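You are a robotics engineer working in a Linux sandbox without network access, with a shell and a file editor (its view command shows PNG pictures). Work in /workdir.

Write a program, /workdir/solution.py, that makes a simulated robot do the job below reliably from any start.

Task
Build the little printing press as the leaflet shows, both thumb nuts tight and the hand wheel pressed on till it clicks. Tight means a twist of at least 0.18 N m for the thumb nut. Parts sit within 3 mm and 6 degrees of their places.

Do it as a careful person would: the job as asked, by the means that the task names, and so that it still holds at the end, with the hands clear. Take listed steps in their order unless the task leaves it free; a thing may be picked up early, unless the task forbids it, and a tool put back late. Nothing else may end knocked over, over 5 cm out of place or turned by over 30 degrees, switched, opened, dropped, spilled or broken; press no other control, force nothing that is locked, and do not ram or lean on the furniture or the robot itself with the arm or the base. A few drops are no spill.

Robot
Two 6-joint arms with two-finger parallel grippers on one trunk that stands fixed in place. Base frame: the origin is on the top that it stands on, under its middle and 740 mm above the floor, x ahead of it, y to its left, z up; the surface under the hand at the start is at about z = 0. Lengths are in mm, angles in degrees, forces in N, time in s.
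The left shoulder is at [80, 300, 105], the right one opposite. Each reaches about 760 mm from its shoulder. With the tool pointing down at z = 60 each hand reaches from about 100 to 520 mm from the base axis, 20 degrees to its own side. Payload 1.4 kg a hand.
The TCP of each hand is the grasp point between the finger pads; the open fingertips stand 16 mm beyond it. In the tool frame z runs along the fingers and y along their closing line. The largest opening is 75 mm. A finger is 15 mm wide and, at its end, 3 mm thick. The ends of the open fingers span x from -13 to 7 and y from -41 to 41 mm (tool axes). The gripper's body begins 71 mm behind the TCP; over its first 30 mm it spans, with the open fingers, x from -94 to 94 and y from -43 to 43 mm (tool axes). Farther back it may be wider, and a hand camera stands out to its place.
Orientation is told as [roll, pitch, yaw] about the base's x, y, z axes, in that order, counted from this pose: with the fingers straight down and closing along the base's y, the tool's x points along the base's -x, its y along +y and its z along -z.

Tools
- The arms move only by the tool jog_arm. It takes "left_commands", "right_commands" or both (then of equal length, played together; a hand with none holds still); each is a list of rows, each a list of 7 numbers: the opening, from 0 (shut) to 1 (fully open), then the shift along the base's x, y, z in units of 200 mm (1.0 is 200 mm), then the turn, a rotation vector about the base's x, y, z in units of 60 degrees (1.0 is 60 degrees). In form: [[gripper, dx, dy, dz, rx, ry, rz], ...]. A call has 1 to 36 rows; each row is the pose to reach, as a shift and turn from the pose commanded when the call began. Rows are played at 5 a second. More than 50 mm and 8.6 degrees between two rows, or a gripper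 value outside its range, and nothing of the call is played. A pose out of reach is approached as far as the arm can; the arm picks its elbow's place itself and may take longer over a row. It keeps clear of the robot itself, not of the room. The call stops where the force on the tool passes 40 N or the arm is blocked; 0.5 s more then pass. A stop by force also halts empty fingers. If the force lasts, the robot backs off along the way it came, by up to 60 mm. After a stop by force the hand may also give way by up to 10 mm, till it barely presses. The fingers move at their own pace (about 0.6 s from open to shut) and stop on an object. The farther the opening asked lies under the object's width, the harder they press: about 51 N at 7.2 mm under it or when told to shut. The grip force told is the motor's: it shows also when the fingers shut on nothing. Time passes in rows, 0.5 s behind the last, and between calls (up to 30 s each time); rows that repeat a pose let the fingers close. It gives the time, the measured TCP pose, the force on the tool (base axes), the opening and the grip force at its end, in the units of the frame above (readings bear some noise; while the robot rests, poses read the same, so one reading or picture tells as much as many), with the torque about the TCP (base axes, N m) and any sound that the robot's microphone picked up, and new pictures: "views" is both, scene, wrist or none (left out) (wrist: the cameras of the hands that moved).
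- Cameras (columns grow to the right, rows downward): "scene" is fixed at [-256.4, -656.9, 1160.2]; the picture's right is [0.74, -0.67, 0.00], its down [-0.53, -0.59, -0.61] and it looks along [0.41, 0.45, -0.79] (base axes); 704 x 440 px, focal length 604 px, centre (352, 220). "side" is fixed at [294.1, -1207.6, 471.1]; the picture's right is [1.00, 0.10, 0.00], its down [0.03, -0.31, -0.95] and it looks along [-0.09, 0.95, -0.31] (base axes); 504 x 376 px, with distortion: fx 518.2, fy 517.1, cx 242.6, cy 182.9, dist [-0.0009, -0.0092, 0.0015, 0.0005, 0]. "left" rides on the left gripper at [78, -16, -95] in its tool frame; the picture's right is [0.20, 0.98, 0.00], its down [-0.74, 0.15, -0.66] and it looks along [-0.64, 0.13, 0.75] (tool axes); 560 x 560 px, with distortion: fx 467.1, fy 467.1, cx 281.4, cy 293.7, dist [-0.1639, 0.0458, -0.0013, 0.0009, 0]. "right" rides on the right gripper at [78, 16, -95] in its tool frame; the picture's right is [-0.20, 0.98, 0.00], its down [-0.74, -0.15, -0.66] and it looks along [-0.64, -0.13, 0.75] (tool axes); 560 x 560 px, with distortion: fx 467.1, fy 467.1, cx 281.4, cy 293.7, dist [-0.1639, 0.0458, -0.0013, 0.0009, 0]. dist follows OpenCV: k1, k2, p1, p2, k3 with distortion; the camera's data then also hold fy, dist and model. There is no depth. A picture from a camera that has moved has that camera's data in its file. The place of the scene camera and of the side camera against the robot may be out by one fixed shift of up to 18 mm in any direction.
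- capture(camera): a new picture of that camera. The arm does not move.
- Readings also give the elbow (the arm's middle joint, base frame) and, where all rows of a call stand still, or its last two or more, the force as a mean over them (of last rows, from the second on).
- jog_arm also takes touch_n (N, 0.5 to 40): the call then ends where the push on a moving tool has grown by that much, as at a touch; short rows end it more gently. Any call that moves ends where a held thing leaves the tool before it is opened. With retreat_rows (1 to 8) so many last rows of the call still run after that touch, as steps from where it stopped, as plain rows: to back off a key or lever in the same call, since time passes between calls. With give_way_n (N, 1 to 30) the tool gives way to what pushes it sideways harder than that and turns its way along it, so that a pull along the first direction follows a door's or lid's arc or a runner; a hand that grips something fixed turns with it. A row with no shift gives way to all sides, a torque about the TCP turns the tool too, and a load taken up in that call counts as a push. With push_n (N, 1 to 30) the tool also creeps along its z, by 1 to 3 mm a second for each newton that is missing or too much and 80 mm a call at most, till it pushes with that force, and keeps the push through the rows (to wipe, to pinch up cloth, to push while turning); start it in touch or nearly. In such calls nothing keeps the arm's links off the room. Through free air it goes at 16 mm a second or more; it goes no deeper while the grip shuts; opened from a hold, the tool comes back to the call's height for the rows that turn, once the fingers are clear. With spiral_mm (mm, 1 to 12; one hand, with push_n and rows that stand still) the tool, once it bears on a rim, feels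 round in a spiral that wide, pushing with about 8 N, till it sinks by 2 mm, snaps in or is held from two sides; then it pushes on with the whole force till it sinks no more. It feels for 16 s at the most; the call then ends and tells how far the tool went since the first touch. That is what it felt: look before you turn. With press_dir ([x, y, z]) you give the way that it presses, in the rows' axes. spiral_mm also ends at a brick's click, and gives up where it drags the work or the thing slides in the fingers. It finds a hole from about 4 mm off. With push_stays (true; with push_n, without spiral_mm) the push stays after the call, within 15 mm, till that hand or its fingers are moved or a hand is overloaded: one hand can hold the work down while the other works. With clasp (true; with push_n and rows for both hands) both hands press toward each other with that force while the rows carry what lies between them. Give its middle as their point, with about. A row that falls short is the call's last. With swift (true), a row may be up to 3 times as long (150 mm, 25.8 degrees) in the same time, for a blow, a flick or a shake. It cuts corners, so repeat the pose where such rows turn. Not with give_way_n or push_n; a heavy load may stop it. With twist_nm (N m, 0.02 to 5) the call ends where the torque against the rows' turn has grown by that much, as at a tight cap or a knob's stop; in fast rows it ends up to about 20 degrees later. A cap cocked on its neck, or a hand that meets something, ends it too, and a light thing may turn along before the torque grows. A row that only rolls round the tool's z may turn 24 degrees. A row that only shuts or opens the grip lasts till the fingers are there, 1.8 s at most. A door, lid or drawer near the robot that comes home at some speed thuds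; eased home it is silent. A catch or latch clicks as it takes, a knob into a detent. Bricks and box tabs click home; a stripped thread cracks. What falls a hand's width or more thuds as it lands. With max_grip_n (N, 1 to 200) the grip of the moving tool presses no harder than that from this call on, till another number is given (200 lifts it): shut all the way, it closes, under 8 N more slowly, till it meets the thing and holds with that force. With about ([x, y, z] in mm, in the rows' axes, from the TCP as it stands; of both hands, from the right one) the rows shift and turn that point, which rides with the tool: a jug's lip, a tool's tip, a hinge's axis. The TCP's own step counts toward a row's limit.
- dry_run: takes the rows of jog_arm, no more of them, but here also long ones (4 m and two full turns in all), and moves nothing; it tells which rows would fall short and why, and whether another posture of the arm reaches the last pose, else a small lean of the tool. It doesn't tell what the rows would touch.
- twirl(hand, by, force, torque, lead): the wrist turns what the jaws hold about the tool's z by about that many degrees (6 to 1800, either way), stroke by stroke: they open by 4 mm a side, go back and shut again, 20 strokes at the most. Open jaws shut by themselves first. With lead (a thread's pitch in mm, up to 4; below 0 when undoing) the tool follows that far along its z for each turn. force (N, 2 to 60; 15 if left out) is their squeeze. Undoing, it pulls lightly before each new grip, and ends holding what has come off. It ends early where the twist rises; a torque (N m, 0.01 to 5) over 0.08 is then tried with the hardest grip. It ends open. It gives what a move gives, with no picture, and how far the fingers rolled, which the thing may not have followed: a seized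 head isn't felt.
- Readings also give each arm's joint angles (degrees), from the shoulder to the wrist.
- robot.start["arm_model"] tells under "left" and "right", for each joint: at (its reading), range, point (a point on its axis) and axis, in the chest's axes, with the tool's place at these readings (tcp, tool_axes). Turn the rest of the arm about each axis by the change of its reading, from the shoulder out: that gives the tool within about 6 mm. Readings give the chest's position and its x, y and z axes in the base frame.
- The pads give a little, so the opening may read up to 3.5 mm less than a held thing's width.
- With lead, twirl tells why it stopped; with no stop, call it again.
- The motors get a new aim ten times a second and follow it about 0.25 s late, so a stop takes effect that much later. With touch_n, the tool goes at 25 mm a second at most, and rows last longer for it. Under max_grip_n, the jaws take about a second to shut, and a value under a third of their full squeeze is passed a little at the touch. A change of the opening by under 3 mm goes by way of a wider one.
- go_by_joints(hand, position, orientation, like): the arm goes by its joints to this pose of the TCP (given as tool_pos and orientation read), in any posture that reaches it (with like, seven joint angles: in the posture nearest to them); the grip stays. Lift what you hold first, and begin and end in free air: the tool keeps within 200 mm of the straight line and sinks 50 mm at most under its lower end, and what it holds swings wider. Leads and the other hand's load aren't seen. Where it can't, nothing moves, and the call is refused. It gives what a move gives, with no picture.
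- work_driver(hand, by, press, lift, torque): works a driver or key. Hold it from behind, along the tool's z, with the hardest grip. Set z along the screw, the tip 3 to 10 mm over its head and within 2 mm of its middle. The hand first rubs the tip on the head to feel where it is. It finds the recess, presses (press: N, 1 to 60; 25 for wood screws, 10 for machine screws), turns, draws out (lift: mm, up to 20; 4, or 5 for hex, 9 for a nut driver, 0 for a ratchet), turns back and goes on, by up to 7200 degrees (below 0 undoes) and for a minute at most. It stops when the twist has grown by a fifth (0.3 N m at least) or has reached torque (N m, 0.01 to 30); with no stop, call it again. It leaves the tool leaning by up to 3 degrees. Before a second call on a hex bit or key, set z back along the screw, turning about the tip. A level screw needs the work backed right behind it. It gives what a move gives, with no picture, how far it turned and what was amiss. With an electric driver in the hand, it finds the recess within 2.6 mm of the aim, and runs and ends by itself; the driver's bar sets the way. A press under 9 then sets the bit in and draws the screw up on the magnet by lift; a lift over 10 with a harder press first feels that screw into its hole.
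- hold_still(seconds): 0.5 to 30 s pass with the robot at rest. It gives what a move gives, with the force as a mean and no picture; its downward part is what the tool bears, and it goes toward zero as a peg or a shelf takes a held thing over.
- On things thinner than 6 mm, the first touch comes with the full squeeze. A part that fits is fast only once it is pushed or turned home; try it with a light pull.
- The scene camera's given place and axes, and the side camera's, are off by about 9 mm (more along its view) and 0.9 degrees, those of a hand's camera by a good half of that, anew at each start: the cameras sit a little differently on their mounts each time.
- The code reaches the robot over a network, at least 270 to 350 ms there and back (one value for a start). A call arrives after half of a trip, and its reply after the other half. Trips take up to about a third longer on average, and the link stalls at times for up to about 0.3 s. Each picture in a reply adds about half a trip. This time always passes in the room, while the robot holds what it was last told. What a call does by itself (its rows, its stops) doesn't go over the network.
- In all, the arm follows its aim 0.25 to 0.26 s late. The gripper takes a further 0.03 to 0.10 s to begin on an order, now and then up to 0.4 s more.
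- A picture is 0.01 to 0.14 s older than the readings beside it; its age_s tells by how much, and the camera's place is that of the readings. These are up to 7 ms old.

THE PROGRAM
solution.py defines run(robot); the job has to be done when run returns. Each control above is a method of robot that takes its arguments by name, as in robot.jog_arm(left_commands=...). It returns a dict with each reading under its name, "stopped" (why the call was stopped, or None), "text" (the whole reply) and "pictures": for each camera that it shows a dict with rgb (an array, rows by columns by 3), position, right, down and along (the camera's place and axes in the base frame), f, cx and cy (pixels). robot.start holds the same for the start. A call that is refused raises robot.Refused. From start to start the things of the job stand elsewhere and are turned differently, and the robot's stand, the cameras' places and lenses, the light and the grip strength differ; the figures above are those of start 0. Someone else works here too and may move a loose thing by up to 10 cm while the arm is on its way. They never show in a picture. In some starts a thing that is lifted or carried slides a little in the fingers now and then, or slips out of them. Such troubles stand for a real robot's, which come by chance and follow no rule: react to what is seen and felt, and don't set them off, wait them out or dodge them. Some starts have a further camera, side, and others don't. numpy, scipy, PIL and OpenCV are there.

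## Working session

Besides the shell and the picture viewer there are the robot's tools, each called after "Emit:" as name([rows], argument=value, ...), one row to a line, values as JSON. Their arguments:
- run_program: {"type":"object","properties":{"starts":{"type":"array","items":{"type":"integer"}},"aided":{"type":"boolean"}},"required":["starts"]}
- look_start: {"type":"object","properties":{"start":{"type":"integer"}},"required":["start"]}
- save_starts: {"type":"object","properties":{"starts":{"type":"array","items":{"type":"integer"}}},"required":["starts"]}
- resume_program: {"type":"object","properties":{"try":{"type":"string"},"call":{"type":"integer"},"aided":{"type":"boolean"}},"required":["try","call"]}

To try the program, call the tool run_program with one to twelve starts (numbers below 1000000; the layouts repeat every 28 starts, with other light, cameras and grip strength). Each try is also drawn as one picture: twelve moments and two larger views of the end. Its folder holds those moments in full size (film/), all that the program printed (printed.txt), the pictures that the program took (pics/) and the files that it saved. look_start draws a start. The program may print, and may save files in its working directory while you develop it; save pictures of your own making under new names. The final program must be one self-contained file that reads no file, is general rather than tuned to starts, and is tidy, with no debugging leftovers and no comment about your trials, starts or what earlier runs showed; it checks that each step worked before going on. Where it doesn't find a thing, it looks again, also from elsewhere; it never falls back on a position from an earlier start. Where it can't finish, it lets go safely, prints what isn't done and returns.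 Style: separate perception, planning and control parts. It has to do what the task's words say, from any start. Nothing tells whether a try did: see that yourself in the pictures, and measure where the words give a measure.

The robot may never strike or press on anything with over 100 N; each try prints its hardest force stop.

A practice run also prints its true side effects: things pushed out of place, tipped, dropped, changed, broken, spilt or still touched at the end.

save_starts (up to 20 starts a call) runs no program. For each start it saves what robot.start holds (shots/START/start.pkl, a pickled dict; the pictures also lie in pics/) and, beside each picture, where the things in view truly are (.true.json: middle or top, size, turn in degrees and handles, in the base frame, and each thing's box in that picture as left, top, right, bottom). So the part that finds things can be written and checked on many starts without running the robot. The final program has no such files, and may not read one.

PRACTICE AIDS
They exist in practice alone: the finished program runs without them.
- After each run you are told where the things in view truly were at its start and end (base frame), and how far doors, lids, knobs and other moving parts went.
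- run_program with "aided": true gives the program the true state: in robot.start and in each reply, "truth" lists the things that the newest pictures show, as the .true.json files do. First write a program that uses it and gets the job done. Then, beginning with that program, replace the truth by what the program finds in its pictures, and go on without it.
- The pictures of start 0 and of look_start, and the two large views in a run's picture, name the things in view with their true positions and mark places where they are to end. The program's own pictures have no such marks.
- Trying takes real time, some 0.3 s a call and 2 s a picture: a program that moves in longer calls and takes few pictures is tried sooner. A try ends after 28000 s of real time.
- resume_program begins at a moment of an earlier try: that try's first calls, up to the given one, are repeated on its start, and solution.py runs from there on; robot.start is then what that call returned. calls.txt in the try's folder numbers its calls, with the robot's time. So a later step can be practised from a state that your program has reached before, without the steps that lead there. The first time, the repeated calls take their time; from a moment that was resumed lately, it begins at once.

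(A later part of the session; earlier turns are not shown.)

```bash
cd /workdir; cat src/p65_grasps.py
```

```text
# =============================================================================
# PLANNING: grasps, and the way of a part from where it lies to its seat
# =============================================================================

FINGERTIP = np.array([-1.3, 0.0, 16.0])
LET_GO = 5.0            # how much the fingers open to let go
HOVER = 6.0             # distance before the close fit at which a part is lined up
APPROACH = 19.0         # height over that place at which the way to a seat begins
BACK_OFF = 40.0         # length of the straight way to a grasp
FIRST_STROKE = 40.0     # degrees that a nut is turned before it is first let go
TURNING_OPENING = 45.0
SPARE_DROP = 3.0
FALL = 6.0              # how far a flat part may fall where the fingertips reach below it
MOST_LEAN = 5.0         # degrees by which a part may lean where it enters the frame
RELAY_COST = 8.0
FAILURE_COST = 5.0
HEAD_START = 1.6        # by how much a handling that has been checked is preferred


@dataclass(eq=False)
class Grasp:
    """The tool's pose in a part's frame, and the width between the pads."""
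    tool: np.ndarray
    width: float
    cost: float = 0.0
    skew: bool = False


@lru_cache(maxsize=None)
def grasps_of(kind):
    """All different grasps of a kind of part."""
    part, grasps, seen = Obstacles([(kind.shape, np.eye(4))]), [], np.zeros((1, 4, 4))
    for grip in kind.grips:
        for lead, roll, pitch in itertools.product(grip.leads, (0, 180), np.arange(0, 360, 7.5)):
            tool = (pose(grip.point, swing(Y, grip.across)) @ turn(Z, roll) @ turn(Y, pitch)
                    @ shift(*(lead * Z - FINGERTIP)))
            if np.abs(seen - tool).max((1, 2)).min() > 0.02:
                seen = np.vstack([seen, kind.symmetries @ tool])
                if part.from_pieces(hand_pieces(tool, grip.width + LET_GO), 3) > 1.0:
                    grasps.append(Grasp(tool, grip.width, grip.cost + 0.1 * grip.leads.index(lead), grip.skew))
    return grasps


def awkwardness(tools):
    """A cost for a tool that leans, above all about its x."""
    return 2.5 * (1 + tools[..., 2, 2]) + 25 * tools[..., 2, 1] ** 2


def lowest_point(tools, opening):
    corners = np.vstack([apply(t, shape.corners) for shape, t in hand_pieces(np.eye(4), opening)])
    return (tools[..., 2, :3] @ corners.T).min(-1) + tools[..., 2, 3]


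class SeatTable:
    """How near to a seat each pose of the tool can bring a part. All poses are in the frame's axes."""

    def __init__(self, kind, seat, filled):
        self.kind, self.seat, self.known = kind, seat, {}
        self.obstacles = Obstacles([(FRAME.shape, np.eye(4)), (TABLE, np.eye(4))] + [(k.shape, t) for k, t in filled])

    def release(self, tool, width):
        """The least distance from the seat that the hand can reach, and its clearance up to there."""
        key = (tool.round(1).tobytes(), width)
            kind, least, self.known[key] = self.kind, 8.0, (np.inf, 0.0)
            highest = kind.drop + SPARE_DROP
            near = np.arange(highest, -0.1, -1.0 if highest < 25 else -3.0)
            for height in np.r_[np.arange(highest + 12, kind.entry + 2 * HOVER, 12), near]:
                pieces = hand_pieces(pose(height * kind.way_out) @ tool, width + LET_GO)
                least = self.obstacles.from_pieces(pieces, least)
                if least < 0.5 or (height < kind.drop and least < min(2.5, self.known[key][1] - 0.3)):
                    break
                if height <= highest:
                    self.known[key] = (float(height), least)

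    def widest(self, tool, width):
        """The opening with which to let go and draw back."""
        height = self.release(tool, width)[0]
        roomy = (w for w in (width + 9, width + 4) if self.release(tool, w)[0] <= height and self.release(tool, w)[1] > 2.5)
        return min(next(roomy, width) + LET_GO, MAX_OPENING)

    def cost(self, tool, width, held):
        """A part that is held already may be fitted with less to spare than one that is yet to be taken."""
        height, clearance = self.release(tool, width)
        if clearance < (0.5 if held else 1.5) or height > self.kind.drop + SPARE_DROP * held:
            return np.inf
        return 2 * height / self.kind.drop + 4 / max(clearance, 1.0)


@dataclass(eq=False)
class Handling:
    """An arm at a part, to take it or to leave it; at a seat, with that seat's table."""
    arm: "Arm"
    grasp: Grasp
    part: np.ndarray
    table: SeatTable = None

    @property
    def tool(self):
        return self.part @ self.grasp.tool


def finished_press(scene):
    return [(kind.shape, scene.frame.pose @ seat) for kind in dict.fromkeys(STOCK) for seat in kind.seats]


def free_places(scene, thing, up, step=5.0):
    """Level poses at which a part can be set down with room around it: between the arms and before each."""
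    kind, points = thing.kind, ground_points((110, -420), (520, 620), step)

    def distance_from(marked):
        return ndimage.distance_transform_edt(np.pad(~marked, 1))[1:-1, 1:-1] * step

    def ground_plan(pieces):
        marked = np.zeros(points.shape[:2], np.uint8)
        for shape, t in pieces:
            cells = (apply(t, shape.corners) - points[0, 0])[:, 1::-1] / step
            cv2.fillConvexPoly(marked, cv2.convexHull(cells.round().astype(np.int32)), 1)
        return marked > 0

    inside = scene.inside_board(points)
    room = distance_from(ground_plan(scene.obstacles([thing]) + scene.bounds + finished_press(scene)))
    edge = distance_from((np.abs(inside) < step) | (inside < (-120 if kind.round_about is not X else 0)))
    strips = ground_plan([(k.shape, t) for k, t in scene.rests]) | scene.on_wood(points)
    uneven = distance_from(strips) < 12
    merits = np.minimum(room, 55) - 20 * (inside < 0) - 25 * uneven
    merits[(room < 12) | (edge < 6) | (uneven & kind.small)] = -1000
    places = []
    for yaw in range(0, 360, 30):
        footprint = np.zeros((45, 45), np.uint8)
        cells = apply(turn(Z, yaw) @ kind.standing(up), kind.shape.corners)[:, 1::-1] / step + 22
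        cv2.fillConvexPoly(footprint, cv2.convexHull(cells.round().astype(np.int32)), 1)
        worst = cv2.erode(merits.astype(np.float32), footprint)
        for centre in ((270, 0), (270, 250), (270, -250)):
            merit = worst - 0.15 * np.linalg.norm(points[..., :2] - centre, axis=-1)
            for _ in range(2):
                spot = points[np.unravel_index(np.argmax(merit), merit.shape)]
                if merit.max() > -500:
                    places.append(shift(*spot[:2], scene.ground(spot)) @ turn(Z, yaw))
                merit[np.linalg.norm(points - spot, axis=-1) < 70] = -1000
    return np.unique(np.reshape(places, (-1, 4, 4)), axis=0)


class Transfer:
    """Finds the cheapest chain of takings and leavings that brings a part to one of its seats.

    A station is a resting pose of the part: 0 where it lies, 1 the seats, the others places
    where it can be set down to be taken anew. A hold is a grasp in one of the arms.
    With no seats given, the chain ends at one of those other places.
    """

    SOURCE, GOAL = 0, 1

    def __init__(self, arms, scene, thing, tables, failures=()):
        self.arms, self.scene, self.thing, self.kind, self.failures = arms, scene, thing, thing.kind, failures
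        self.holder = next((arm for arm in arms if arm.load and arm.load.thing is thing), None)
        self.grasps = list(grasps_of(self.kind))
        if self.holder:
            self.grasps.append(replace(self.holder.load.grasp, tool=inverse(self.holder.load.pose)))
        self.tools = np.array([g.tool for g in self.grasps])
        touched = [thing] + scene.beneath(thing)
        self.rooms = {arm: Room(arm, scene, touched, arm.other.parking) for arm in arms}
        self.others = Obstacles(scene.obstacles(touched))
        self.rows = {key: [] for key in ("station", "hold", "part", "take", "leave")}
        self.seats, self.tables, self.checked, self.stations = tables, {}, set(), 2
        if not self.holder:
            self.add_source(thing.pose)
        for table in tables:
            self.add_seat(table)

    def add(self, stations, grasps, parts, take, leave, moves):
        """Adds, for each arm, the rows that it reaches after the first move and, leaning a little, after the others."""
        tools = parts @ self.tools[grasps]
        first = len(self.rows["hold"])
        for k, arm in enumerate(self.arms):
            reach = [reach_cost(arm, move @ tools, MOST_LEAN * (move is not moves[0])) for move in moves]
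            cost = awkwardness(tools) + np.max(reach, 0)
            keep = np.isfinite(cost)
            new = dict(station=stations, hold=grasps + k * len(self.grasps), part=parts,
                       take=cost + take + np.array([g.cost for g in self.grasps])[grasps], leave=cost + leave)
            for key, values in new.items():
                old = self.rows[key]
                self.rows[key] = np.concatenate([old, values[keep]]) if len(old) else values[keep]
        return range(first, len(self.rows["hold"]))

    def pairs(self, parts, steepest):
        """The grasps and part poses with the fingers pointing down enough and closing nearly level."""
        tools = parts[:, None] @ self.tools
        p, g = np.nonzero((tools[..., 2, 2] < -np.cos(np.radians(steepest))) & (np.abs(tools[..., 2, 1]) < 0.5))
        return p, g, tools[p, g]

    def add_source(self, t, cost=0.0):
        parts = t @ self.kind.symmetries
        p, g, tools = self.pairs(parts, 60)
        keep = lowest_point(tools, 30) > self.scene.floor_at(self.thing) + self.kind.skim
        self.add(np.full(keep.sum(), self.SOURCE), g[keep], parts[p[keep]], cost, np.inf, [shift(), shift(z=15)])

    def add_tipped(self):
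        """Grasps that meet a small part at a slant, so that the closing fingers have to tip it straight."""
        if self.kind.small and not self.holder and self.thing.seat is None:
            for axis, angle in itertools.product((X, Y, Z), (-22, -11, 11, 22)):
                tip = pose(self.kind.middle) @ turn(axis, angle) @ pose(-self.kind.middle)
                self.add_source(self.thing.pose @ tip, 12 + abs(angle) / 3)

    def add_seat(self, table):
        out = self.scene.frame.pose[:3, :3] @ self.kind.way_out
        parts = self.scene.frame.pose @ table.seat @ self.kind.symmetries
        p, g, _ = self.pairs(parts, 95)
        p, g = (index[[not self.grasps[k].skew for k in g]] for index in (p, g))
        moves = [pose(out * self.kind.drop), pose(out * (self.kind.entry + HOVER))]
        if self.kind is NUT:
            moves += [moves[1] @ clockwise(parts[0], FIRST_STROKE * share) for share in (0.5, 1)]
        for row in self.add(np.full(len(p), self.GOAL), g, parts[p], np.inf, 0.0, moves):
            self.tables[row] = table

    def add_relays(self):
        """Stations between the arms and before each of them, in each of the part's resting poses."""
        kind = self.kind
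        upright = (self.thing.pose @ kind.symmetries)[:, 2, :3] @ kind.ups[0]
        turning = upright.max() < 0.8
        tilts = [np.eye(4)] + [turn(axis, 14 * s) for axis in (X, Y) for s in BOTH if turning]
        for up in kind.ups if turning else kind.ups[:1]:
            places = free_places(self.scene, self.thing, up)
            stations = self.stations + np.arange(len(places))
            self.stations += len(places)
            for k, tilt in enumerate(tilts):
                resting = tilt @ kind.standing(up)
                parts = shift(z=-apply(resting, kind.shape.corners)[:, 2].min()) @ resting @ kind.symmetries
                p, g, tools = self.pairs(parts, 45)
                spare = lowest_point(tools, 30) - kind.skim
                keep = (np.abs(tools[:, 2, 1]) < 0.12) & (spare > -FALL * (not kind.small))
                if keep.any() and len(places):
                    p, g, spare = p[keep], g[keep], np.tile(spare[keep], len(places))
                    placed = shifted((places[:, None] @ parts[p]).reshape(-1, 4, 4), np.outer(np.maximum(-spare, 0), Z))
                    self.add(np.repeat(stations, len(p)), np.tile(g, len(places)), placed,
                             np.where(spare > 0.3, 0.0, np.inf) + (np.inf if k else 0.0),
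                             2.0 * bool(k) + 0.3 * np.maximum(-spare, 0), [shift(z=8)])

    def handling(self, row):
        arm, grasp = divmod(self.rows["hold"][row], len(self.grasps))
        return Handling(self.arms[arm], self.grasps[grasp], self.rows["part"][row], self.tables.get(row))

    def approach(self, handling):
        """The opening with which to come to a lying part, and the clearance from other things."""
        part, best = Obstacles([(self.kind.shape, handling.part)]), (MAX_OPENING, -FAR)
        for spare in (18, 12, 7):
            opening, least = min(handling.grasp.width + spare, MAX_OPENING), spare / 2
            for back in (0, 12, 25, BACK_OFF):
                pieces = hand_pieces(handling.tool @ shift(z=-back), opening)
                least = min(self.others.from_pieces(pieces, least), part.from_pieces(pieces, least) + 2)
            best = max(best, (opening, least), key=lambda option: option[1])
            if least > 4:
                break
        return best

    def failed(self, handling):
        """How often a handling like this one has failed."""
        return sum(distance < 8 and angle < 10 for distance, angle in (gap(handling.tool, t) for t in self.failures))

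    def extra_cost(self, row):
        """What a close look at the clearances adds to a row's cost."""
        h = self.handling(row)
        table = h.table
        if table:
            local = inverse(self.scene.frame.pose) @ h.tool
            cost = table.cost(local, h.grasp.width, h.grasp not in grasps_of(self.kind))
            out = self.scene.frame.pose[:3, :3] @ self.kind.way_out
            if not np.isfinite(cost):
                return cost
            ways = (table.release(local, h.grasp.width)[0] * out, (self.kind.entry + HOVER) * out + APPROACH * Z)
            tools, opening = [shifted(h.tool, way) for way in ways], h.grasp.width + LET_GO
        else:
            opening, clearance = self.approach(h)
            if clearance < 1.5:
                return np.inf
            cost, tools = 6 / clearance, [shifted(h.tool, 2.5 * Z), h.tool @ shift(z=-BACK_OFF)]
        room = self.rooms[h.arm]
        near, far = (room.clearance(within_reach(h.arm, tool), opening, limit=12) for tool in tools)
        return cost + FAILURE_COST * self.failed(h) + 24 / far - 2 if near > 0.5 and far > 3 else np.inf

    def chain(self):
        """The rows of the cheapest chain by the costs as they stand."""
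        r, holds = self.rows, len(self.arms) * len(self.grasps)
        if not len(r["hold"]):
            return None
        own = np.arange(holds) % len(self.grasps) >= len(grasps_of(self.kind))
        take = np.where(own[r["hold"]], np.inf, r["take"])
        lying, ends = np.full(self.stations, np.inf), np.arange(self.stations) >= self.GOAL
        ends[2:] = not self.seats
        for _ in range(5 if self.stations > 2 else 1):
            onward = np.where(ends, 0.0, lying + RELAY_COST)
            leaving, held = r["leave"] + onward[r["station"]], np.full(holds, np.inf)
            np.minimum.at(held, r["hold"], leaving)
            taking = take + held[r["hold"]]
            np.minimum.at(lying, r["station"], taking)
        rows, station = [], self.SOURCE
        while not ends[station]:
            if self.holder and not rows:
                hold = (self.arms.index(self.holder) + 1) * len(self.grasps) - 1
                if not np.isfinite(held[hold]):
                    return None
            elif np.isfinite(lying[station]) and len(rows) < 12:
                rows.append(int(np.argmin(np.where(r["station"] == station, taking, np.inf))))
                hold = r["hold"][rows[-1]]
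            else:
                return None
            rows.append(int(np.argmin(np.where(r["hold"] == hold, leaving, np.inf))))
            station = r["station"][rows[-1]]
        return rows

    def check(self, row):
        self.checked.add(row)
        extra = self.extra_cost(row)
        for key in ("take", "leave"):
            self.rows[key][row] += extra - HEAD_START
        return np.isfinite(extra)

    def search(self, patience):
        """Checks the rows of the cheapest chain, those at its ends first, until a chain stands."""
        for _ in range(patience):
            rows = self.chain()
            if rows is None or self.checked.issuperset(rows):
                return rows
            all(row in self.checked or self.check(row) for row in rows[-1:] + rows[:-1])
        return None

    def taking(self):
        """The best way to take the part where it lies, whatever may follow, or None."""
        while np.isfinite(self.rows["take"]).any():
            row = int(np.argmin(self.rows["take"]))
            if row in self.checked:
                return self.handling(row)
            self.check(row)
        return None

    def plan(self):
        """Takings and leavings in turn (a held part's begin with a leaving), or None."""
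        rows = self.search(2000)
        for widen in (self.add_relays, self.add_tipped):
            if rows is None or self.rows["leave"][rows[::-2]].sum() + self.rows["take"][rows[-2::-2]].sum() > RELAY_COST + 2:
                widen()
                rows = self.search(1500) or rows
        return rows and [self.handling(row) for row in rows]
```

```bash
cd /workdir; cat src/p80_eyes.py; cat src/p70_arm.py
```

```text
# =============================================================================
# CONTROL: going about and looking
# =============================================================================

TALLEST_PART = 150.0
WORK_AREA = np.array([[20.0, -440.0], [590.0, 690.0]])
LOW_SPACE = (block((-200, 900), 1200, (0, TALLEST_PART)), np.eye(4))
UNSEEN = [(block((500, 900), 1200, (0, 900)), np.eye(4)), (block(900, (560, 900), (0, 900)), np.eye(4))]
WELL_SEEN = 0.42


class Workplace:
    """The two arms in their scene: planned moves, pictures, and what these tell of the parts."""

    def __init__(self, robot):
        self.robot, self.scene, self.area = robot, Scene(), WORK_AREA
        self.arms = left, right = [Arm(robot, hand) for hand in SIDES]
        left.other, right.other = right, left

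    def go(self, arm, goal, alone=True):
        """Moves an arm to a posture along a clear path, once the other arm is out of the way."""
        if alone:
            self.park(arm.other)
        path = plan_path(Room(arm, self.scene), arm.rest, goal, arm.opening, arm.carried)
        if path is None:
            raise Setback(f"the {arm.hand} arm has no clear way")
        arm.travel(path, 0.6 if arm.load else 1.0)

    def park(self, arm):
        if not arm.parked:
            self.go(arm, arm.parking, alone=False)

    def open_hand(self, arm):
        if arm.grip < 1 and not arm.load and Room(arm, self.scene).clearance(arm.q, MAX_OPENING) > 5:
            arm.set_opening(MAX_OPENING)

    def look(self, arm):
        picture = arm.look()
        self.scene.cast_on([picture])
        return picture

    def cover(self, arm, points, pictures, take, need=2.0, detail=36):
        """Adds pictures until each point is shown well enough, as far as the arm can show it."""
        need = need - sum((shown(p, points) for p in pictures), np.zeros(len(points)))
        survey = Survey(Room(arm, self.scene, other_q=arm.other.parking), points)
        while (q := survey.next(np.maximum(need, 0), len(points) / detail)) is not None:
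            with suppress(Setback):
                self.go(arm, q)
                self.open_hand(arm)
                pictures.append(take(arm))
                need -= shown(pictures[-1], points)

    def calibrate(self):
        """Calibrates both arms and returns pictures of all that they reach, taken from above any part."""
        self.scene.fixtures, self.scene.bounds = [(MAST, np.eye(4))], [LOW_SPACE] + UNSEEN
        for arm in self.arms:
            arm.line(shift(z=TALLEST_PART - 8 - arm.aim[2, 3]) @ arm.aim, speed=0.5)
            arm.travel([arm.rest, raised(arm.hand, arm.rest, TALLEST_PART + 55), arm.parking])
        points, pictures = ground_points(*self.area, 20).reshape(-1, 3), {arm: [] for arm in self.arms}
        for arm, taken in pictures.items():
            for need in (2, 4, 6):
                if len(arm.calibration.sightings) < 6:
                    self.cover(arm, points[SIDES[arm.hand] * (points[:, 1] - 100) > -80], taken, Arm.capture, need)
                    arm.calibration.learn_afresh([p.sighting for p in taken if p.sighting is not None])
            if len(arm.calibration.sightings) < 3:
                raise Setback(f"the {arm.hand} camera does not show the grid of the work board")
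        tie_together(*[arm.calibration for arm in self.arms], self.robot.start)
        for arm, taken in pictures.items():
            for picture in taken:
                arm.place(picture)
        return pictures

    def map_out(self, taken):
        """Finds the board, the leaflet and the walls in each arm's pictures; returns all the pictures."""
        scene, base, pictures = self.scene, self.arms[0].calibration.base, sum(taken.values(), [])
        scene.board, foot = find_board_and_leaflet(pictures)
        scene.fixtures, scene.feet = [(MAST, base), (LEAFLET, pose(foot))], [(ARM_FOOT, arm.foot) for arm in self.arms]
        scene.cast_on(pictures)
        for arm in self.arms:
            arm.lens.grey[:] = board_grey(taken[arm], scene.board)
        wall = find_side_wall(pictures, base, scene.board)
        scene.bounds = [LOW_SPACE, (block((-10, 400), 1200, (0, 900)), shift(scene.board[1, 0])),
                        (block(900, (-15, 400), (0, 900)), base @ shift(y=wall))]
        self.area = np.array([[WORK_AREA[0, 0], scene.board[0, 1] - 130], [WORK_AREA[1, 0], wall - 20]])
        return pictures

    def take_stock(self):
        """Finds all that the work needs, then frees the space down to the table for the arms."""
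        scene, pictures = self.scene, self.map_out(self.calibrate())
        find_parts(STOCK, scene, pictures, self.area)
        if scene.missing():
            self.search(scene.missing(), self.area, pictures, need=3, detail=150)
        if FRAME in scene.missing():
            raise Setback("the frame is not to be seen")
        scene.cast_on(pictures)
        scene.rests = [(t.kind, t.pose) for t in scene.loose() if t.kind.chocks or not t.kind.small]
        scene.wood = find_strips(pictures, scene.board)
        right = min([scene.board[0, 1] - 95] + [t.middle[1] - 120 for t in scene.things])
        scene.bounds = scene.bounds[1:] + [(block((130, 900), (-600, 0), (0, 130)), shift(y=right))]
        scene.things += [Thing(kind, scene.frame.pose, lying=False) for kind in scene.missing()]
        self.orient_frame(pictures)

    def search(self, kinds, area, pictures, need=2.0, detail=36):
        """Looks over an area, adding to the pictures, and returns those of the parts that lie in it."""
        area = np.clip(area, *self.area)
        points = ground_points(*area, 20).reshape(-1, 3)
        points = points[[Obstacles(self.scene.fixtures).from_points(p[None], 1) > 0 for p in points]]
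        for arm in self.arms_near(points.mean(0)):
            self.cover(arm, points, pictures, self.look, need, detail)
        return find_parts(kinds, self.scene, pictures, area) if pictures else []

    def seek(self, kind, near):
        """The pose of a part that has gone astray, looked for ever farther from a point."""
        pictures = []
        for radius, need, detail in ((130, 2, 12), (130, 4, 36), (300, 2.5, 36), (1500, 3, 150)):
            for thing in self.search([kind], near[:2] + [[-radius], [radius]], pictures, need, detail):
                there = kind is FRAME or self.look_over(thing)
                self.scene.things.remove(thing)
                if there:
                    return thing.pose
        raise Setback(f"the {kind.name} is not to be found")

    def arms_near(self, point):
        return sorted(self.arms, key=lambda a: (a.holding, np.linalg.norm(point - arm_base(a.hand)) + 130 * a.parked))

    def view(self, point, distance, earlier=(), direction=Z, see=None, arm=None):
        """A picture of a point, from another side than the earlier pictures, or None."""
        shun = [p.pose[:3, 3] - point for p in earlier]
        for arm in [arm, arm.other] if arm else self.arms_near(point):
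            room = Room(arm, self.scene, other_q=arm.other.parking)
            views = plan_views(room, point, distance * np.array([1, 0.85, 0.7, 1.25, 1.6]), direction, shun, see=see)
            for q, _ in itertools.islice(views, 4):
                with suppress(Setback):
                    self.go(arm, q)
                    self.open_hand(arm)
                    return self.look(arm)
        return None

    def examine(self, thing, fitter, arm=None):
        """Fits a thing to two close pictures, or to more while it stays in doubt; None if there is no view of it."""
        kind, pictures, fit = thing.kind, [], None
        top = thing.middle + (apply(thing.pose, kind.shape.corners)[:, 2].max() + 3 - thing.middle[2]) * Z
        for enough in (None, 0.55, WELL_SEEN, 0.0):
            views = (self.view(thing.middle, 120 + 1.3 * kind.radius, pictures, see=see, arm=arm) for see in (top[None], None))
            pictures += itertools.islice(filter(None, views), 1)
            self.scene.cast_on(pictures, [thing])
            if enough is not None and sum(len(outline(kind.shape, thing.pose, p).points) for p in pictures) > 40:
                fit = fitter(thing, self.scene, pictures)
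                note("examine", kind.name, len(pictures), fit.score, fit.support, difference(thing.pose, fit.pose) / RADIANS)
                if not 0.25 < fit.score < enough:
                    break
        return fit

    def look_over(self, thing, arm=None, fitter=settle_pose):
        """Brings the pose of a thing up to date; False if it is seen not to be there."""
        fit = self.examine(thing, fitter, arm)
        if fit and fit.score > WELL_SEEN:
            self.scene.place(thing, fit.pose)
        return fit is None or fit.score > WELL_SEEN

    def locate(self, thing, arm=None):
        """Finds out where a thing lies now."""
        if thing.lying and self.look_over(thing, arm):
            return
        astray = [thing] + self.scene.built() * (thing.kind is FRAME)
        for part in astray:
            part.lying = False
        self.scene.place(thing, self.seek(thing.kind, thing.middle))
        for part in astray:
            part.lying = True

    def orient_frame(self, pictures):
        """Tells the frame's front from its back by the name plate."""
        frame, views = self.scene.frame, []
        self.locate(frame)
        for side in [turn(Z, 180 * k) for k in range(6)]:
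            evidence = name_plate_evidence(frame.pose, pictures + views)
            note("name plate", evidence)
            if abs(evidence) > 1.5:
                break
            plate, outward = apply(frame.pose @ side, NAME_PLATE), -(frame.pose @ side)[:3, 1]
            views += filter(None, [self.view(plate.mean(0), 190, views, outward + Z, plate + 2 * outward)])
        if evidence < 0:
            frame.pose = frame.pose @ turn(Z, 180)
# =============================================================================
# CONTROL: one arm
# =============================================================================

ROW_UNITS = np.r_[[200.0] * 3, [np.pi / 3] * 3]
ROWS_PER_CALL = 36
MOST_BIAS = np.radians(3.5)


class Setback(Exception):
    """A step went wrong in a way that a new attempt may mend."""


@dataclass
class Load:
    """A held thing, its pose in the tool frame, and the grasp that it was taken with."""
    thing: Thing
    pose: np.ndarray
    grasp: Grasp


def timed(hand, path, speed):
    """One posture per row along a path, with a soft start and end; speed 1 is near the rows' limit."""
    steps = resample(hand, path, 8.0)[0]
    tools = [forward(hand, q) for q in steps]
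    effort = np.cumsum([0] + [max(d / 40, a / 6.8, 1e-6) for d, a in map(gap, tools, tools[1:])]) / speed
    count = int(effort[-1]) + 1
    pace = np.convolve(np.ones(count), [0.5, 1, 1, 0.5, 0.15])
    return np.array([np.interp(np.cumsum(pace) / pace.sum() * effort[-1], effort, joint) for joint in steps.T]).T


class Arm:
    """Moves one arm in world coordinates and takes its pictures.

    The joints are soft, so the arm tells apart where it is (q), where it is meant to be (rest)
    and what the motors were told (sent), which is rest with a bias against friction and load.
    """

    def __init__(self, robot, hand):
        self.robot, self.hand, self.other, self.load = robot, hand, None, None
        self.calibration = Calibration(hand, camera_mount(robot.start, hand))
        self.q = self.rest = self.sent = backward(hand, read_pose(robot.start, hand))
        self.bias, self.play, self.grip = np.zeros(6), np.zeros(6), 1.0
        self.parking = np.radians([20 * SIDES[hand], -35, 105, 70, 0, 0])
        self.lens, self.heard = Picture(robot.start["pictures"][hand]), []
        self.lens.block(finger_pieces(read_pose(robot.start, hand), MAX_OPENING), 8)
        self.read(robot.start)

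    @property
    def tool(self):
        return self.calibration.tool(self.q, self.play)

    @property
    def aim(self):
        return self.calibration.tool(self.rest)

    @property
    def foot(self):
        return self.calibration.base @ pose(arm_base(self.hand))

    @property
    def parked(self):
        return np.abs(self.q - self.parking).max() < 0.1

    @property
    def holding(self):
        return self.load is not None and self.opening > 2

    @property
    def clicked(self):
        return any("snap" in sound or "click" in sound for sound in self.heard)

    @property
    def carried(self):
        return self.load and (self.load.thing.kind.shape, self.load.pose)

    def read(self, reply):
        q = backward(self.hand, read_pose(reply, self.hand))
        self.q, self.play = q, np.clip(self.play + (q - self.q) / JOINT_PLAY, -1, 1)
        self.opening, self.force = reply[self.hand + "_opening"], np.array(reply[self.hand + "_contact_force"])

    def jog(self, rows, **options):
        reply = self.robot.jog_arm(**{self.hand + "_commands": rows}, **options)
        self.read(reply)
        self.other.read(reply)
        self.heard += [reply["heard"]] if "heard" in reply else []
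        return reply

    def follow(self, postures, grips=None, **options):
        """Plays one row for each posture; False if a twist that was asked for ended it."""
        postures, grips = list(postures), list(grips or [self.grip] * len(postures))
        while postures:
            origin, rows = forward(self.hand, self.sent), []
            while postures and len(rows) < ROWS_PER_CALL and (not rows or np.linalg.norm(rows[-1][4:]) < 2.6):
                self.rest, self.grip = postures.pop(0), grips.pop(0)
                self.sent = within_limits(self.rest + self.bias, 0.2)
                rows.append([self.grip, *(difference(origin, forward(self.hand, self.sent)) / ROW_UNITS).tolist()])
            try:
                reply = self.jog(rows, **options)
            except self.robot.Refused as refusal:
                self.sent = backward(self.hand, origin)
                self.rest = self.sent - self.bias
                raise Setback(f"the {self.hand} arm's move was refused: {refusal}")
            trouble = reply["stopped"] or next((key for key in reply if "out of reach" in key), None)
            if trouble:
                self.rest = self.sent = self.q      # after a stop the robot commands the pose that it measures
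                if "twist_nm" in options and "torque" in trouble:
                    return False
                self.bias = np.zeros(6)
                raise Setback(f"the {self.hand} arm stopped: {trouble}")
        return True

    def travel(self, path, speed=1.0):
        if not self.load:
            self.rest, self.bias = self.sent, np.zeros(6)
        self.follow(timed(self.hand, [self.rest, *path[1:]], speed))

    def postures_along(self, tools):
        """Postures on straight lines from the present aim through these tool poses."""
        path, before = [self.rest], self.aim
        for tool in tools:
            distance, angle = gap(before, tool)
            count = int((distance + 2 * angle) / 10) + 1
            path += [self.calibration.joints(between(before, tool, k / count)) for k in range(1, count + 1)]
            before = tool
        if np.isnan(path).any():
            raise Setback(f"the {self.hand} arm is too short for a move")
        return [self.rest] + [within_limits(q, 0.3) for q in path[1:]]

    def line(self, *tools, speed=0.25, **options):
        return self.follow(timed(self.hand, self.postures_along(tools), speed), **options)

    def draw(self, way):
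        """Moves straight on from where the tool is, as far as the arm reaches; the tool leans if it has to."""
        postures = [within_reach(self, pose(way * share) @ self.tool) for share in (0.25, 0.5, 0.75, 1)]
        self.line(self.tool, *[self.calibration.tool(q) for q in postures if not np.isnan(q).any()])

    def compliance(self, point, direction):
        """How far a point of the tool gives way to each newton along a direction."""
        give = self.push(point, direction)
        return 1000 * float(give @ (STIFFNESS * give))

    def settle(self, tolerance=0.8, point=(0, 0, 10), run_up=None, tries=4):
        """Corrects the pose in free air until the readings show a point of the tool within the tolerance.

        With a run-up, each correction comes in from that side, so that friction holds the joints as it will further on.
        """
        for k in range(tries):
            distance = np.linalg.norm(apply(self.tool, point) - apply(self.aim, point))
            if distance < tolerance and gap(self.tool, self.aim)[1] < max(0.6, tolerance):
                return
            gain = 0.9 if distance > 2.5 else 0.6
            self.bias = np.clip(self.bias + gain * (self.rest - self.q), -MOST_BIAS, MOST_BIAS)
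            if run_up is None:
                self.follow([self.rest])
            else:
                self.line(pose(run_up) @ self.aim, self.aim)

    def push(self, point, force):
        """The change of the joints' aims that makes a point of the tool press with a force."""
        return thrust(self.calibration.links(self.rest), apply(self.aim, point), force)

    def press(self, tool, point, force, speed=0.1):
        """Moves straight to a pose and presses on from there with a force at a point of the tool."""
        straight = self.postures_along([tool])
        self.follow(timed(self.hand, straight + [straight[-1] + self.push(point, force)], speed))

    def set_opening(self, opening):
        self.grip = float(np.clip(opening / MAX_OPENING, 0, 1))
        self.jog([[self.grip, 0, 0, 0, 0, 0, 0]] * 3)

    def capture(self):
        """A picture placed by the readings alone, with the hand's own fingers and load blocked out."""
        picture = Picture(self.robot.capture(camera=self.hand)["pictures"][self.hand])
        picture.pose = self.tool @ self.calibration.mount
        picture.held = finger_pieces(np.eye(4), self.opening) + ([self.carried] if self.load else [])
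        picture.block([(shape, self.tool @ t) for shape, t in picture.held], 8)
        picture.q, picture.play, picture.other_q = self.q, self.play, self.other.q
        picture.sighting = self.calibration.sight(picture, self.q, self.play)
        self.place(picture)
        return picture

    def look(self):
        """A picture placed by the readings and the grid."""
        picture = self.capture()
        if picture.sighting is not None:
            self.calibration.learn(picture.sighting)
        self.place(picture)
        return picture

    def place(self, picture):
        picture.pose = self.calibration.best_pose(picture.q, picture.play, picture.sighting)
        picture.tool = picture.pose @ inverse(self.calibration.mount)
        own = arm_pieces(self, picture.q)
        body = own[:2] + own[-1:] + arm_pieces(self.other, picture.other_q) + [(MAST, self.calibration.base)]
        picture.robot = ([(shape, picture.tool @ t, 1.0) for shape, t in picture.held]
                         + [(shape, t, 0.0) for shape, t in body if picture.meets(shape, t)])
        picture.occluders, picture.grey = picture.robot, self.lens.grey
```

```bash
cd /workdir; cat tmp/diag.py; cat tmp/d4.py | head -30; cat tmp/hist.py; tail -25 runs/030_start122/dev.txt | cut -c1-260
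```

```text
from dev import *
from builtins import print
from collections import Counter
import noway
lib.note=lambda *a:None
def ck(run,start,name): return undump(folder(run,start)+'/ck_%s.pkl'%name)[0]
def why(tr,row):
    h=tr.handling(row); room=tr.rooms[h.arm]; arm=h.arm
    opening,c=tr.approach(h)
    if c<1.5: return 'approach %.0f'%c
    return ' '.join(noway.parts_of(room,within_reach(arm,t),opening,None) for t in (shifted(h.tool,2.5*Z),h.tool@shift(z=-BACK_OFF)))
def takes(b,th,n=8):
    tr=Transfer(b.arms,b.scene,th,[]); res=[(tr.handling(r).arm.hand[0],why(tr,r),rel(tr.handling(r))) for r in range(len(tr.rows['hold']))]
    import re
    print(th.kind.name,th.middle,'rows',len(res),Counter((r[0],re.sub(r'[-\d]','',r[1])) for r in res))
    val=lambda r:-99 if 'app' in r[1] else min(int(x[1:]) for x in r[1].split())
    for r in sorted(res,key=lambda r:-val(r))[:n]: print('   ',r[1],r[2])
from diag import *
import re
b=ck(29,86,'white0'); th=[t for t in b.scene.loose() if t.kind is WHITE][0]
print(b.scene.frame.pose.round(2), b.arms[0].foot[:3,3], [a.calibration.values.round(1) for a in b.arms])
for tb in b.free_seats(th):
    print(tb.seat[:3,3],(b.scene.frame.pose@tb.seat)[:3,3])
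    tr=Transfer(b.arms,b.scene,th,[tb]); res=[]
    for r in tr.tables:
        h=tr.handling(r); local=inverse(b.scene.frame.pose)@h.tool; rl=tb.release(local,h.grasp.width)
        room=tr.rooms[h.arm]; hh=min(rl[0],22)
        res.append((rl,' '.join(noway.parts_of(room,within_reach(h.arm,shifted(h.tool,z*Z)),h.grasp.width+5,None) for z in (hh,WHITE.entry+25)),rel(h)))
    print(len(res),Counter((r[2][0],np.isfinite(r[0][0]),re.sub(r'[-\d]','',r[1])) for r in res))
    for r in sorted([r for r in res if np.isfinite(r[0][0])],key=lambda r:-min(int(x[1:]) for x in r[1].split()))[:12]: print(np.round(r[0],1),r[1],r[2])
"""hist.py RUN START name... : true frame-relative place of parts over the calls"""
from dev import *
from builtins import print
log=pickle.load(open(folder(int(sys.argv[1]),int(sys.argv[2]))+'/log.pkl','rb')); last={}; F=None
for n,name,k,rep in log:
    tr=rep.get('truth')
    if not tr: continue
    f=[t for t in truth_things(tr) if t.kind is FRAME]
    if f: F=f[0].pose
    if F is None: continue
    for t in tr:
        if any(w in t['name'] for w in sys.argv[3:]):
            p=apply(inverse(F),t['centre']) if 'frame' not in t['name'] else np.array(t['centre'])
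            key=t['name']+str(np.sign(p[0])*(t['name'].split()[-1] in('bearing','nut')))
            v=np.r_[p,wrap(t['yaw']-heading(F),180)]
            if np.linalg.norm(p[:2])<110 or 'frame' in key:
                if key not in last or np.abs(v-last[key]).max()>0.4: print(n,t['name'],v.round(1),t.get('tilt',''))
                last[key]=v
[127 97/849s]  p46 examine brass bearing 2 0.77 703 [ 0.  -0.1 -0.3 -0.2  0.5 -0.1]
[127 99/852s]  p46 plan ['r tcp[405. -13.  26.] lean23 w28 q[ 37.  45.  65.  50.  -7. -20.] g[-5.  0. 20.]', 'r tcp[ 268. -254.   26.] lean23 w28 q[  9.   1. 127.  41. -17. -54.] g[-5.  0. 20.]', 'r tcp[ 266. -248.   27.] lean23 w19 q[ 17.  -1. 128.  38.  16. 
[131 100/871s]  p47 pregrasp 0.84 301 [ 0.   0.1  0.   0.1 -0.3 -0.2]
[141 100/886s]  p47 closed 27.1 28 [-0.9 -0.6 -2.1 -0.3  0.3 -0. ]
[144 100/896s]  p48 in hand 0.79 234 [-1.4 -0.2 -2.   0.   0.2  0.2] 27.1
[144 100/897s]  p48 plan None
[144 100/897s]   !! the hands find no way to move the brass bearing
[144 100/897s] PRINT Setback with the brass bearing: the hands find no way to move the brass bearing.
[150 101/925s]  p50 examine frame 2 0.67 1604 [ 0.  -0.2 -0.3 -0.1 -0.1 -0. ]
[150 101/925s]  p50 plan None
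[150 101/925s]   !! the hands find no way to move the brass bearing
[150 101/925s] PRINT Setback with the brass bearing: the hands find no way to move the brass bearing.
[155 102/943s]  p52 examine frame 2 0.75 1747 [-0.3 -0.1  0.1  0.   0.1  0.1]
[155 102/943s]  p52 plan None
[155 102/943s]   !! the hands find no way to move the brass bearing
[155 102/943s] PRINT Setback with the brass bearing: the hands find no way to move the brass bearing.
[160 103/957s]  p54 examine frame 2 0.68 1596 [ 0.3  0.1 -0.1 -0.  -0.1 -0.1]
[160 103/957s]  p54 plan None
[160 103/957s]   !! the hands find no way to move the brass bearing
[160 103/957s] PRINT Setback with the brass bearing: the hands find no way to move the brass bearing.
[160 103/957s]   !! the brass bearing could not be built in
[160 103/957s] PRINT Stopped, as the brass bearing could not be built in. Not done: brass bearing, steel roller, bed, felt pad, black roller, white bearing, white bearing, bridge, thumb nut, thumb nut, hand wheel.
[161 104/961s]  p54 plan None
[161 104/961s]   !! the hands find no way to move the brass bearing
[163 104/969s] END brass:loose white:loose brass[-0.1,0.1,0.5]/0/0 white:loose steel:loose black:loose bed:loose felt :loose bridg:loose thumb:loose thumb:loose hand :loose
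```

```bash
cd /workdir; sed -n 1,239p src/p16_parts.py
```

```text
# =============================================================================
# The parts of the press, and the robot's own body
# =============================================================================
# The frame's x runs along the rollers, toward the hand wheel; its name plate faces -y.

POST_X, STUD_Y, POST_TOP, STUD_TOP = 46.0, 21.0, 118.0, 134.0
BOTH = (-1, 1)
SAME = (np.eye(4),)
HALF_TURN = (np.eye(4), turn(Z, 180))


@dataclass
class Grip:
    """A place for the pads: its middle, the closing line, and how far the fingertips pass it.

    A skew grip holds a part by two of its edges: good enough to move it, not to build it in.
    """
    point: tuple
    across: np.ndarray
    width: float
    leads: tuple
    cost: float = 0.0
    skew: bool = False


@dataclass(eq=False)
class Kind:
    """A kind of part. Its seats are poses in the frame, reached along the direction opposite to way_out."""
    name: str
    shape: Shape
    colour: str
    grips: list
    seats: list = ()
    entry: float = 0.0              # distance from the seat at which it first has to be in line
    close_fit: float = None         # distance from the seat at which the close fit begins
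    sink: float = 3.0               # how far it sinks into the close fit before it surely is in
    drop: float = 4.0               # distance from the seat at which it may be let go
    guided: bool = True             # whether the frame leads it all the way to its seat
    leeway: tuple = (2, 2, 2, 4)    # how far from its seat it may be found along x, y and z, and at what angle
    slides: bool = False            # whether it lies loose in its seat, so that it can be slid into place
    lies_on: "Kind" = None          # the flat part that bears it there
    chocks: float = 0.0             # the height of what keeps it from rolling where it is first found
    alike: tuple = HALF_TURN        # turns that leave it as it is
    round_about: np.ndarray = None
    ups: tuple = (Z,)               # its axes that can point up when it rests, the usual one first
    way_out: np.ndarray = field(default_factory=Z.copy)
    marks: float = 0.0              # how far to either side of its middle it stands out most
    lookalikes: tuple = ()          # moves that leave it nearly as it is

    @property
    def middle(self):
        return self.shape.middle

    @property
    def nose(self):
        """The point that goes first into the frame."""
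        return self.middle - self.way_out * (self.middle - self.shape.low)

    @property
    def radius(self):
        return self.shape.radius

    @property
    def small(self):
        return self.radius < 40

    @property
    def skim(self):
        """How near the fingertips may come to the ground; for a thin part they touch it."""
        return 0.8 if (self.shape.high - self.shape.low).min() > 5 else -0.6

    @cached_property
    def symmetries(self):
        rolls = SAME if self.round_about is None else [turn(self.round_about, a) for a in range(0, 360, 15)]
        return np.array([roll @ t for roll in rolls for t in self.alike])

    def standing(self, up):
        """Its pose when it rests at the origin with this axis up."""
        t = pose(rotation=swing(up, Z))
        middle, lowest = apply(t, self.middle), apply(t, self.shape.corners)[:, 2].min()
        return shift(-middle[0], -middle[1], -lowest) @ t

    def nearest(self, t, reference):
        """Pose t, turned in a way that leaves the part as it is, as near as can be to the reference."""
        options = [t @ s for s in self.alike]
        if self.round_about is not None:
            axes = [o[:3, :3] @ self.round_about for o in options]
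            options = [pose(o[:3, 3], swing(reference[:3, :3] @ self.round_about, axis) @ reference[:3, :3])
                       for o, axis in zip(options, axes)]
        return min(options, key=lambda o: gap(o, reference)[1])


def frame_shape():
    solids = [box(69.7, 64.8, (0, 11.8), 2.0, "teal"), box(31, (-65.3, -64), (1, 11), 0, "yellow")]
    for a in BOTH:
        x = (a * POST_X - 5.9, a * POST_X + 5.9)
        solids += [box(x, 31.8, (11, 23.8), 0.3, "teal"), box(31.7, (a * 47.4, a * 56.6), (49.6, 57), 1.0)]
        for b in BOTH:
            solids += [box(x, (b * 8.5, b * 31.8), (12, POST_TOP), 1.6, "teal"),
                       cylinder(2, 2.85, (117, 133.7 if a != b else 123.7), (a * POST_X, b * STUD_Y), 0.7),
                       cylinder(2, 3.9, (11, 50), (a * 25, b * 52))]
    return Shape(solids, step=3.0)


def bearing_solids(height, paint):
    """An H section with a notch for the shaft in its top."""
    floor, solids = height - 11, []
    for x, y in (((-9.4, -6.5), 13.9), ((6.5, 9.4), 13.9), ((-6.5, 6.5), 7.9)):
        solids.append(box(x, y, (0, floor), 0.2, paint))
        ear = np.array([(5.4, floor), (y, floor), (y, height), (7.45, height), (5.4, height - 5)])
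        solids += [prism(0, ear * (s, 1), x, 0.2, paint) for s in BOTH]
    return solids


def brass_shape():
    lips = [prism(2, np.array([(6.5, 7.9), (-6.5, 7.9), (6.5, 13)]) * s, (22.7, 22.9), 0, "yellow") for s in BOTH]
    return Shape(bearing_solids(22.9, "yellow") + lips, step=1.0)


def white_shape():
    return Shape([s.moved(shift(z=39.9) @ turn(X, 180)) for s in bearing_solids(39.9, "white")], step=1.2)


def roller_shape(shaft_end, paint):
    return Shape([cylinder(0, 16, (-35.6, 35.6), bevel=2.0, paint=paint),
                  cylinder(0, 5, (-57.6, shaft_end), bevel=0.8)], step=2.0)


def bed_shape():
    handles = [box(21.8, (s * 83.2, s * 94.9), (5.7, 21.7), 1.5, "black") for s in BOTH]
    return Shape([box(38.9, 94.9, (0, 5.7), 0.8)] + handles, step=2.5)


def bridge_shape():
    bars = [box((s * 36.6, s * 55.4), 31.9, (0, 7.8), 0.3, "teal") for s in BOTH]
    holes = [edge for a in BOTH for b in BOTH for level, facing in ((0, -1), (7.8, 1))
             for edge in rim(2, 3.75, level, facing, (a * POST_X, b * STUD_Y))]
    return Shape(bars + [box(36.6, 12.9, (0, 7.8), 0.3, "teal")], holes, step=2.0)


def nut_shape():
    return Shape([cylinder(2, 12.7, (5.6, 15.7), bevel=0.9, paint="yellow"), cylinder(2, 7.2, (0, 6), paint="yellow")],
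                 rim(2, 3.35, 15.7, 1) + rim(2, 3.35, 0, -1), step=1.0)


def wheel_shape():
    return Shape([cylinder(0, 27.4, (8.2, 24.2), bevel=1.4, paint="red"),
                  cylinder(0, 10.8, (0, 9), bevel=0.3, paint="red")], rim(0, 5.3, 0, -1))


def skew_grips(height):
    """Grips over two opposite upright edges of a bearing."""
    lines = [apply(turn(Z, angle), X) for angle in (30, 60, -30, -60)]
    return [Grip((0, 0, height), line, round(np.abs(line) @ (18.8, 27.8, 0)), (7,), 4, skew=True) for line in lines]


FRAME = Kind("frame", frame_shape(), "teal", [], alike=SAME)
BRASS = Kind("brass bearing", brass_shape(), "yellow",
             [Grip((0, 0, 13), X, 19, (7, 9)), Grip((0, 0, 12), Y, 28, (7,), 1.5), Grip((0, 0, 12), Z, 23, (7,), 3),
              *skew_grips(13)],
             [shift(s * POST_X, 0, 24) for s in BOTH], entry=94, close_fit=94, drop=30, leeway=(2, 2, 2, 8),
             ups=(Z, X, Y, -Z))
STEEL = Kind("steel roller", roller_shape(57.6, "steel"), "steel",
             [Grip((x, 0, 0), Y, 32, (7, 9), abs(x) / 12) for x in (0, 4, -4, 8, -8)],
             [shift(z=41)], entry=82, drop=18, guided=False, leeway=(4, 3, 3, 6), chocks=5, round_about=X, marks=38)
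BED = Kind("bed", bed_shape(), "black", [Grip((0, 89, 15), Y, 12, (7,)), Grip((0, 89, 15), Y, 12, (5, 3.5), 3)],
           [shift(z=57)], entry=61, close_fit=61, guided=False, leeway=(2.5, 12, 2, 8), slides=True, marks=89)
PAD = Kind("felt pad", Shape([box(27.9, 64.9, (0, 3.7), 0.5, "red")], step=2.5), "red",
           [Grip((0, y, 2), X, 56, (4, 1.5), y / 30) for y in (0, 15, 25, 35, 45)]
           + [Grip((0, y, 2), X, 56, (1, 0, -1), 7) for y in (48, 56)],
           [shift(z=63)], entry=55, drop=6, guided=False, leeway=(8, 12, 2, 10), slides=True, lies_on=BED,
           alike=HALF_TURN + tuple(shift(z=3.7) @ turn(a, 180) for a in (X, Y)))
BLACK = Kind("black roller", roller_shape(77.6, "black"), "black",
             [Grip((x, 0, 0), Y, 32, (7, 9), abs(x) / 10) for x in (0, 8, -8, 16, -16)],
             [shift(z=83)], entry=40, guided=False, leeway=(2.5, 4.5, 2, 5), chocks=5, alike=SAME, round_about=X,
             lookalikes=(turn(Z, 180), shift(20) @ turn(Z, 180), shift(20), shift(-20)))
WHITE = Kind("white bearing", white_shape(), "white",
             [Grip((0, 0, 31), X, 19, (4, 7)), Grip((0, 0, 22), X, 19, (6,), 1), Grip((0, 0, 16), X, 19, (6, 10), 2),
              Grip((0, 0, 30), Y, 28, (6, 9), 1.5), *skew_grips(30)],
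             [shift(s * POST_X, 0, 77.5) for s in BOTH], entry=40.5, close_fit=40.5, drop=22, leeway=(2, 2, 2, 8),
             ups=(Z, X, Y, -Z))
BRIDGE = Kind("bridge", bridge_shape(), "teal",
              [Grip((0, 0, 4), Y, 26, (7, 2.5, 0.5)), Grip((POST_X, 0, 4), Y, 64, (7, 2.5), 3)],
              [shift(z=POST_TOP)], entry=16, close_fit=16,
              alike=HALF_TURN + tuple(shift(z=7.8) @ turn(a, 180) for a in (X, Y)))
NUT = Kind("thumb nut", nut_shape(), "yellow", [Grip((0, 0, 11), Y, 25, (5,))],
           [shift(s * POST_X, -s * STUD_Y, 126) for s in BOTH], entry=8, close_fit=8, sink=1.1,
           leeway=(2.5, 2.5, 9, 10), alike=SAME, round_about=Z, ups=(Z, -Z, X))
WHEEL = Kind("hand wheel", wheel_shape(), "red", [Grip((16, 0, 0), Y, 54, (8, 5)), Grip((16, 0, 20), X, 16, (7,), 2.5)],
             [shift(62.5, 0, 83)], entry=17, close_fit=13, sink=6, leeway=(3.5, 2.5, 2.5, 6), chocks=8, alike=SAME,
             round_about=X, ups=(Z, -X), way_out=X, lookalikes=(shift(32.4) @ turn(Z, 180),))
STOCK = [FRAME, BRASS, BRASS, STEEL, BED, PAD, BLACK, WHITE, WHITE, BRIDGE, NUT, NUT, WHEEL]
SEARCH_ORDER = [(FRAME,), (BRIDGE,), (PAD,), (WHEEL,), (BRASS, NUT), (BED,), (BLACK,), (STEEL,), (WHITE,)]


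def finger_solids(side):
    """One finger in the tool frame, as four pieces from its tip to its root."""
    levels = [(15.9, (-7.6, 5.1), (0.3, 3.3)), (-12.5, (-28.8, 6.4), (0.3, 7.3)), (-37.4, (-54, 6.0), (2.0, 18.5)),
              (-50, (-81, 5.8), (3.0, 24.2)), (-55, (-105, 6.0), (2.0, 26)), (-70, (-105, 6.5), (0.3, 27))]
    rings = [[(x, side * y, z) for x in xs for y in ys] for z, xs, ys in levels]
    return [Solid(sum(rings[a:b], []), 0.4) for a, b in ((0, 2), (1, 3), (2, 4), (3, 6))]


FINGERS = {side: Shape(finger_solids(side)) for side in BOTH}
FINGERTIPS = {side: Shape(FINGERS[side].solids[:1], step=50, grain=3.5) for side in BOTH}
FINGER_ROOTS = {side: Shape(FINGERS[side].solids[1:], step=50, grain=6.0) for side in BOTH}
PALM = Shape([box((-96, 8), 43, (-100, -71))], step=50, grain=7.0)
HAND_MOTOR = Shape([cylinder(2, 32, (-200, -95), (-44, 0))], step=50, grain=11.0)
CAMERA_BRACKET = Shape([box((64, 106), 36, (-126, -82)), box((-20, 80), 30, (-136, -108))], step=50, grain=11.0)
CAMERA_DEPTH, CAMERA_RADIUS = 11.0, 17.0
HAND_TIPS = [(x, side * y, z) for x, y, z in ((0, 40, 16), (-45, 50, -30), (-100, 60, -60), (100, 30, -90)) for side in BOTH]
ARM_LINKS = {1: Shape([box(34, 40, (-30, 295))], step=50),
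             2: Shape([box((-90, 30), 40, (-30, 50)), box((-90, -30), 32, (0, 280))], step=50),
             3: Shape([box((-80, 35), 36, (-35, 110))], step=50)}
ARM_BALLS = {2: [(-60, 0, z) for z in range(40, 250, 35)], 3: [(0, 0, 0), (0, 0, 74), (-45, 0, 74)]}
UPPER_ARM_BALLS = [(-6, 0, z) for z in range(70, 270, 24)]
ARM_BALL_RADIUS = 40.0
ARM_FOOT = Shape([cylinder(2, 44, (-105, 30)), box(38, 102, (-105, -99))], step=50)
# The robot itself keeps a hand out of these spaces around its own arm.
FOOT_GUARD = Shape([cylinder(2, 50, (-105, 10)), box(52, 116, (-105, -86))], step=50)
UPPER_ARM_GUARD = Shape([Solid([(*p, z) for z, r in ((-46, 14), (-28, 40), (0, 49), (50, 49), (85, 35))
                                for p in circle(r, sides=16)]), cylinder(2, 35, (0, 295))], step=50)
MAST = Shape([cylinder(2, 53, (0, 55)), cylinder(2, 45, (0, 115)),
              cylinder(2, 25, (0, 600)).moved(shift(z=100) @ turn(Y, -20))], step=50)
TABLE = block(600, 600, (-20, 0))


def finger_pieces(tool, opening):
    return [(FINGERS[side], tool @ shift(y=side * opening / 2)) for side in BOTH]


def hand_pieces(tool, opening):
    fingers = [(part[side], tool @ shift(y=side * opening / 2)) for part in (FINGERTIPS, FINGER_ROOTS) for side in BOTH]
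    return [(CAMERA_BRACKET, tool), (PALM, tool), (HAND_MOTOR, tool)] + fingers


def load_pieces(tool, load):
    """The placed shape of a load, which is a shape and its pose in the tool frame, or None."""
    return [(load[0], tool @ load[1])] if load else []
```

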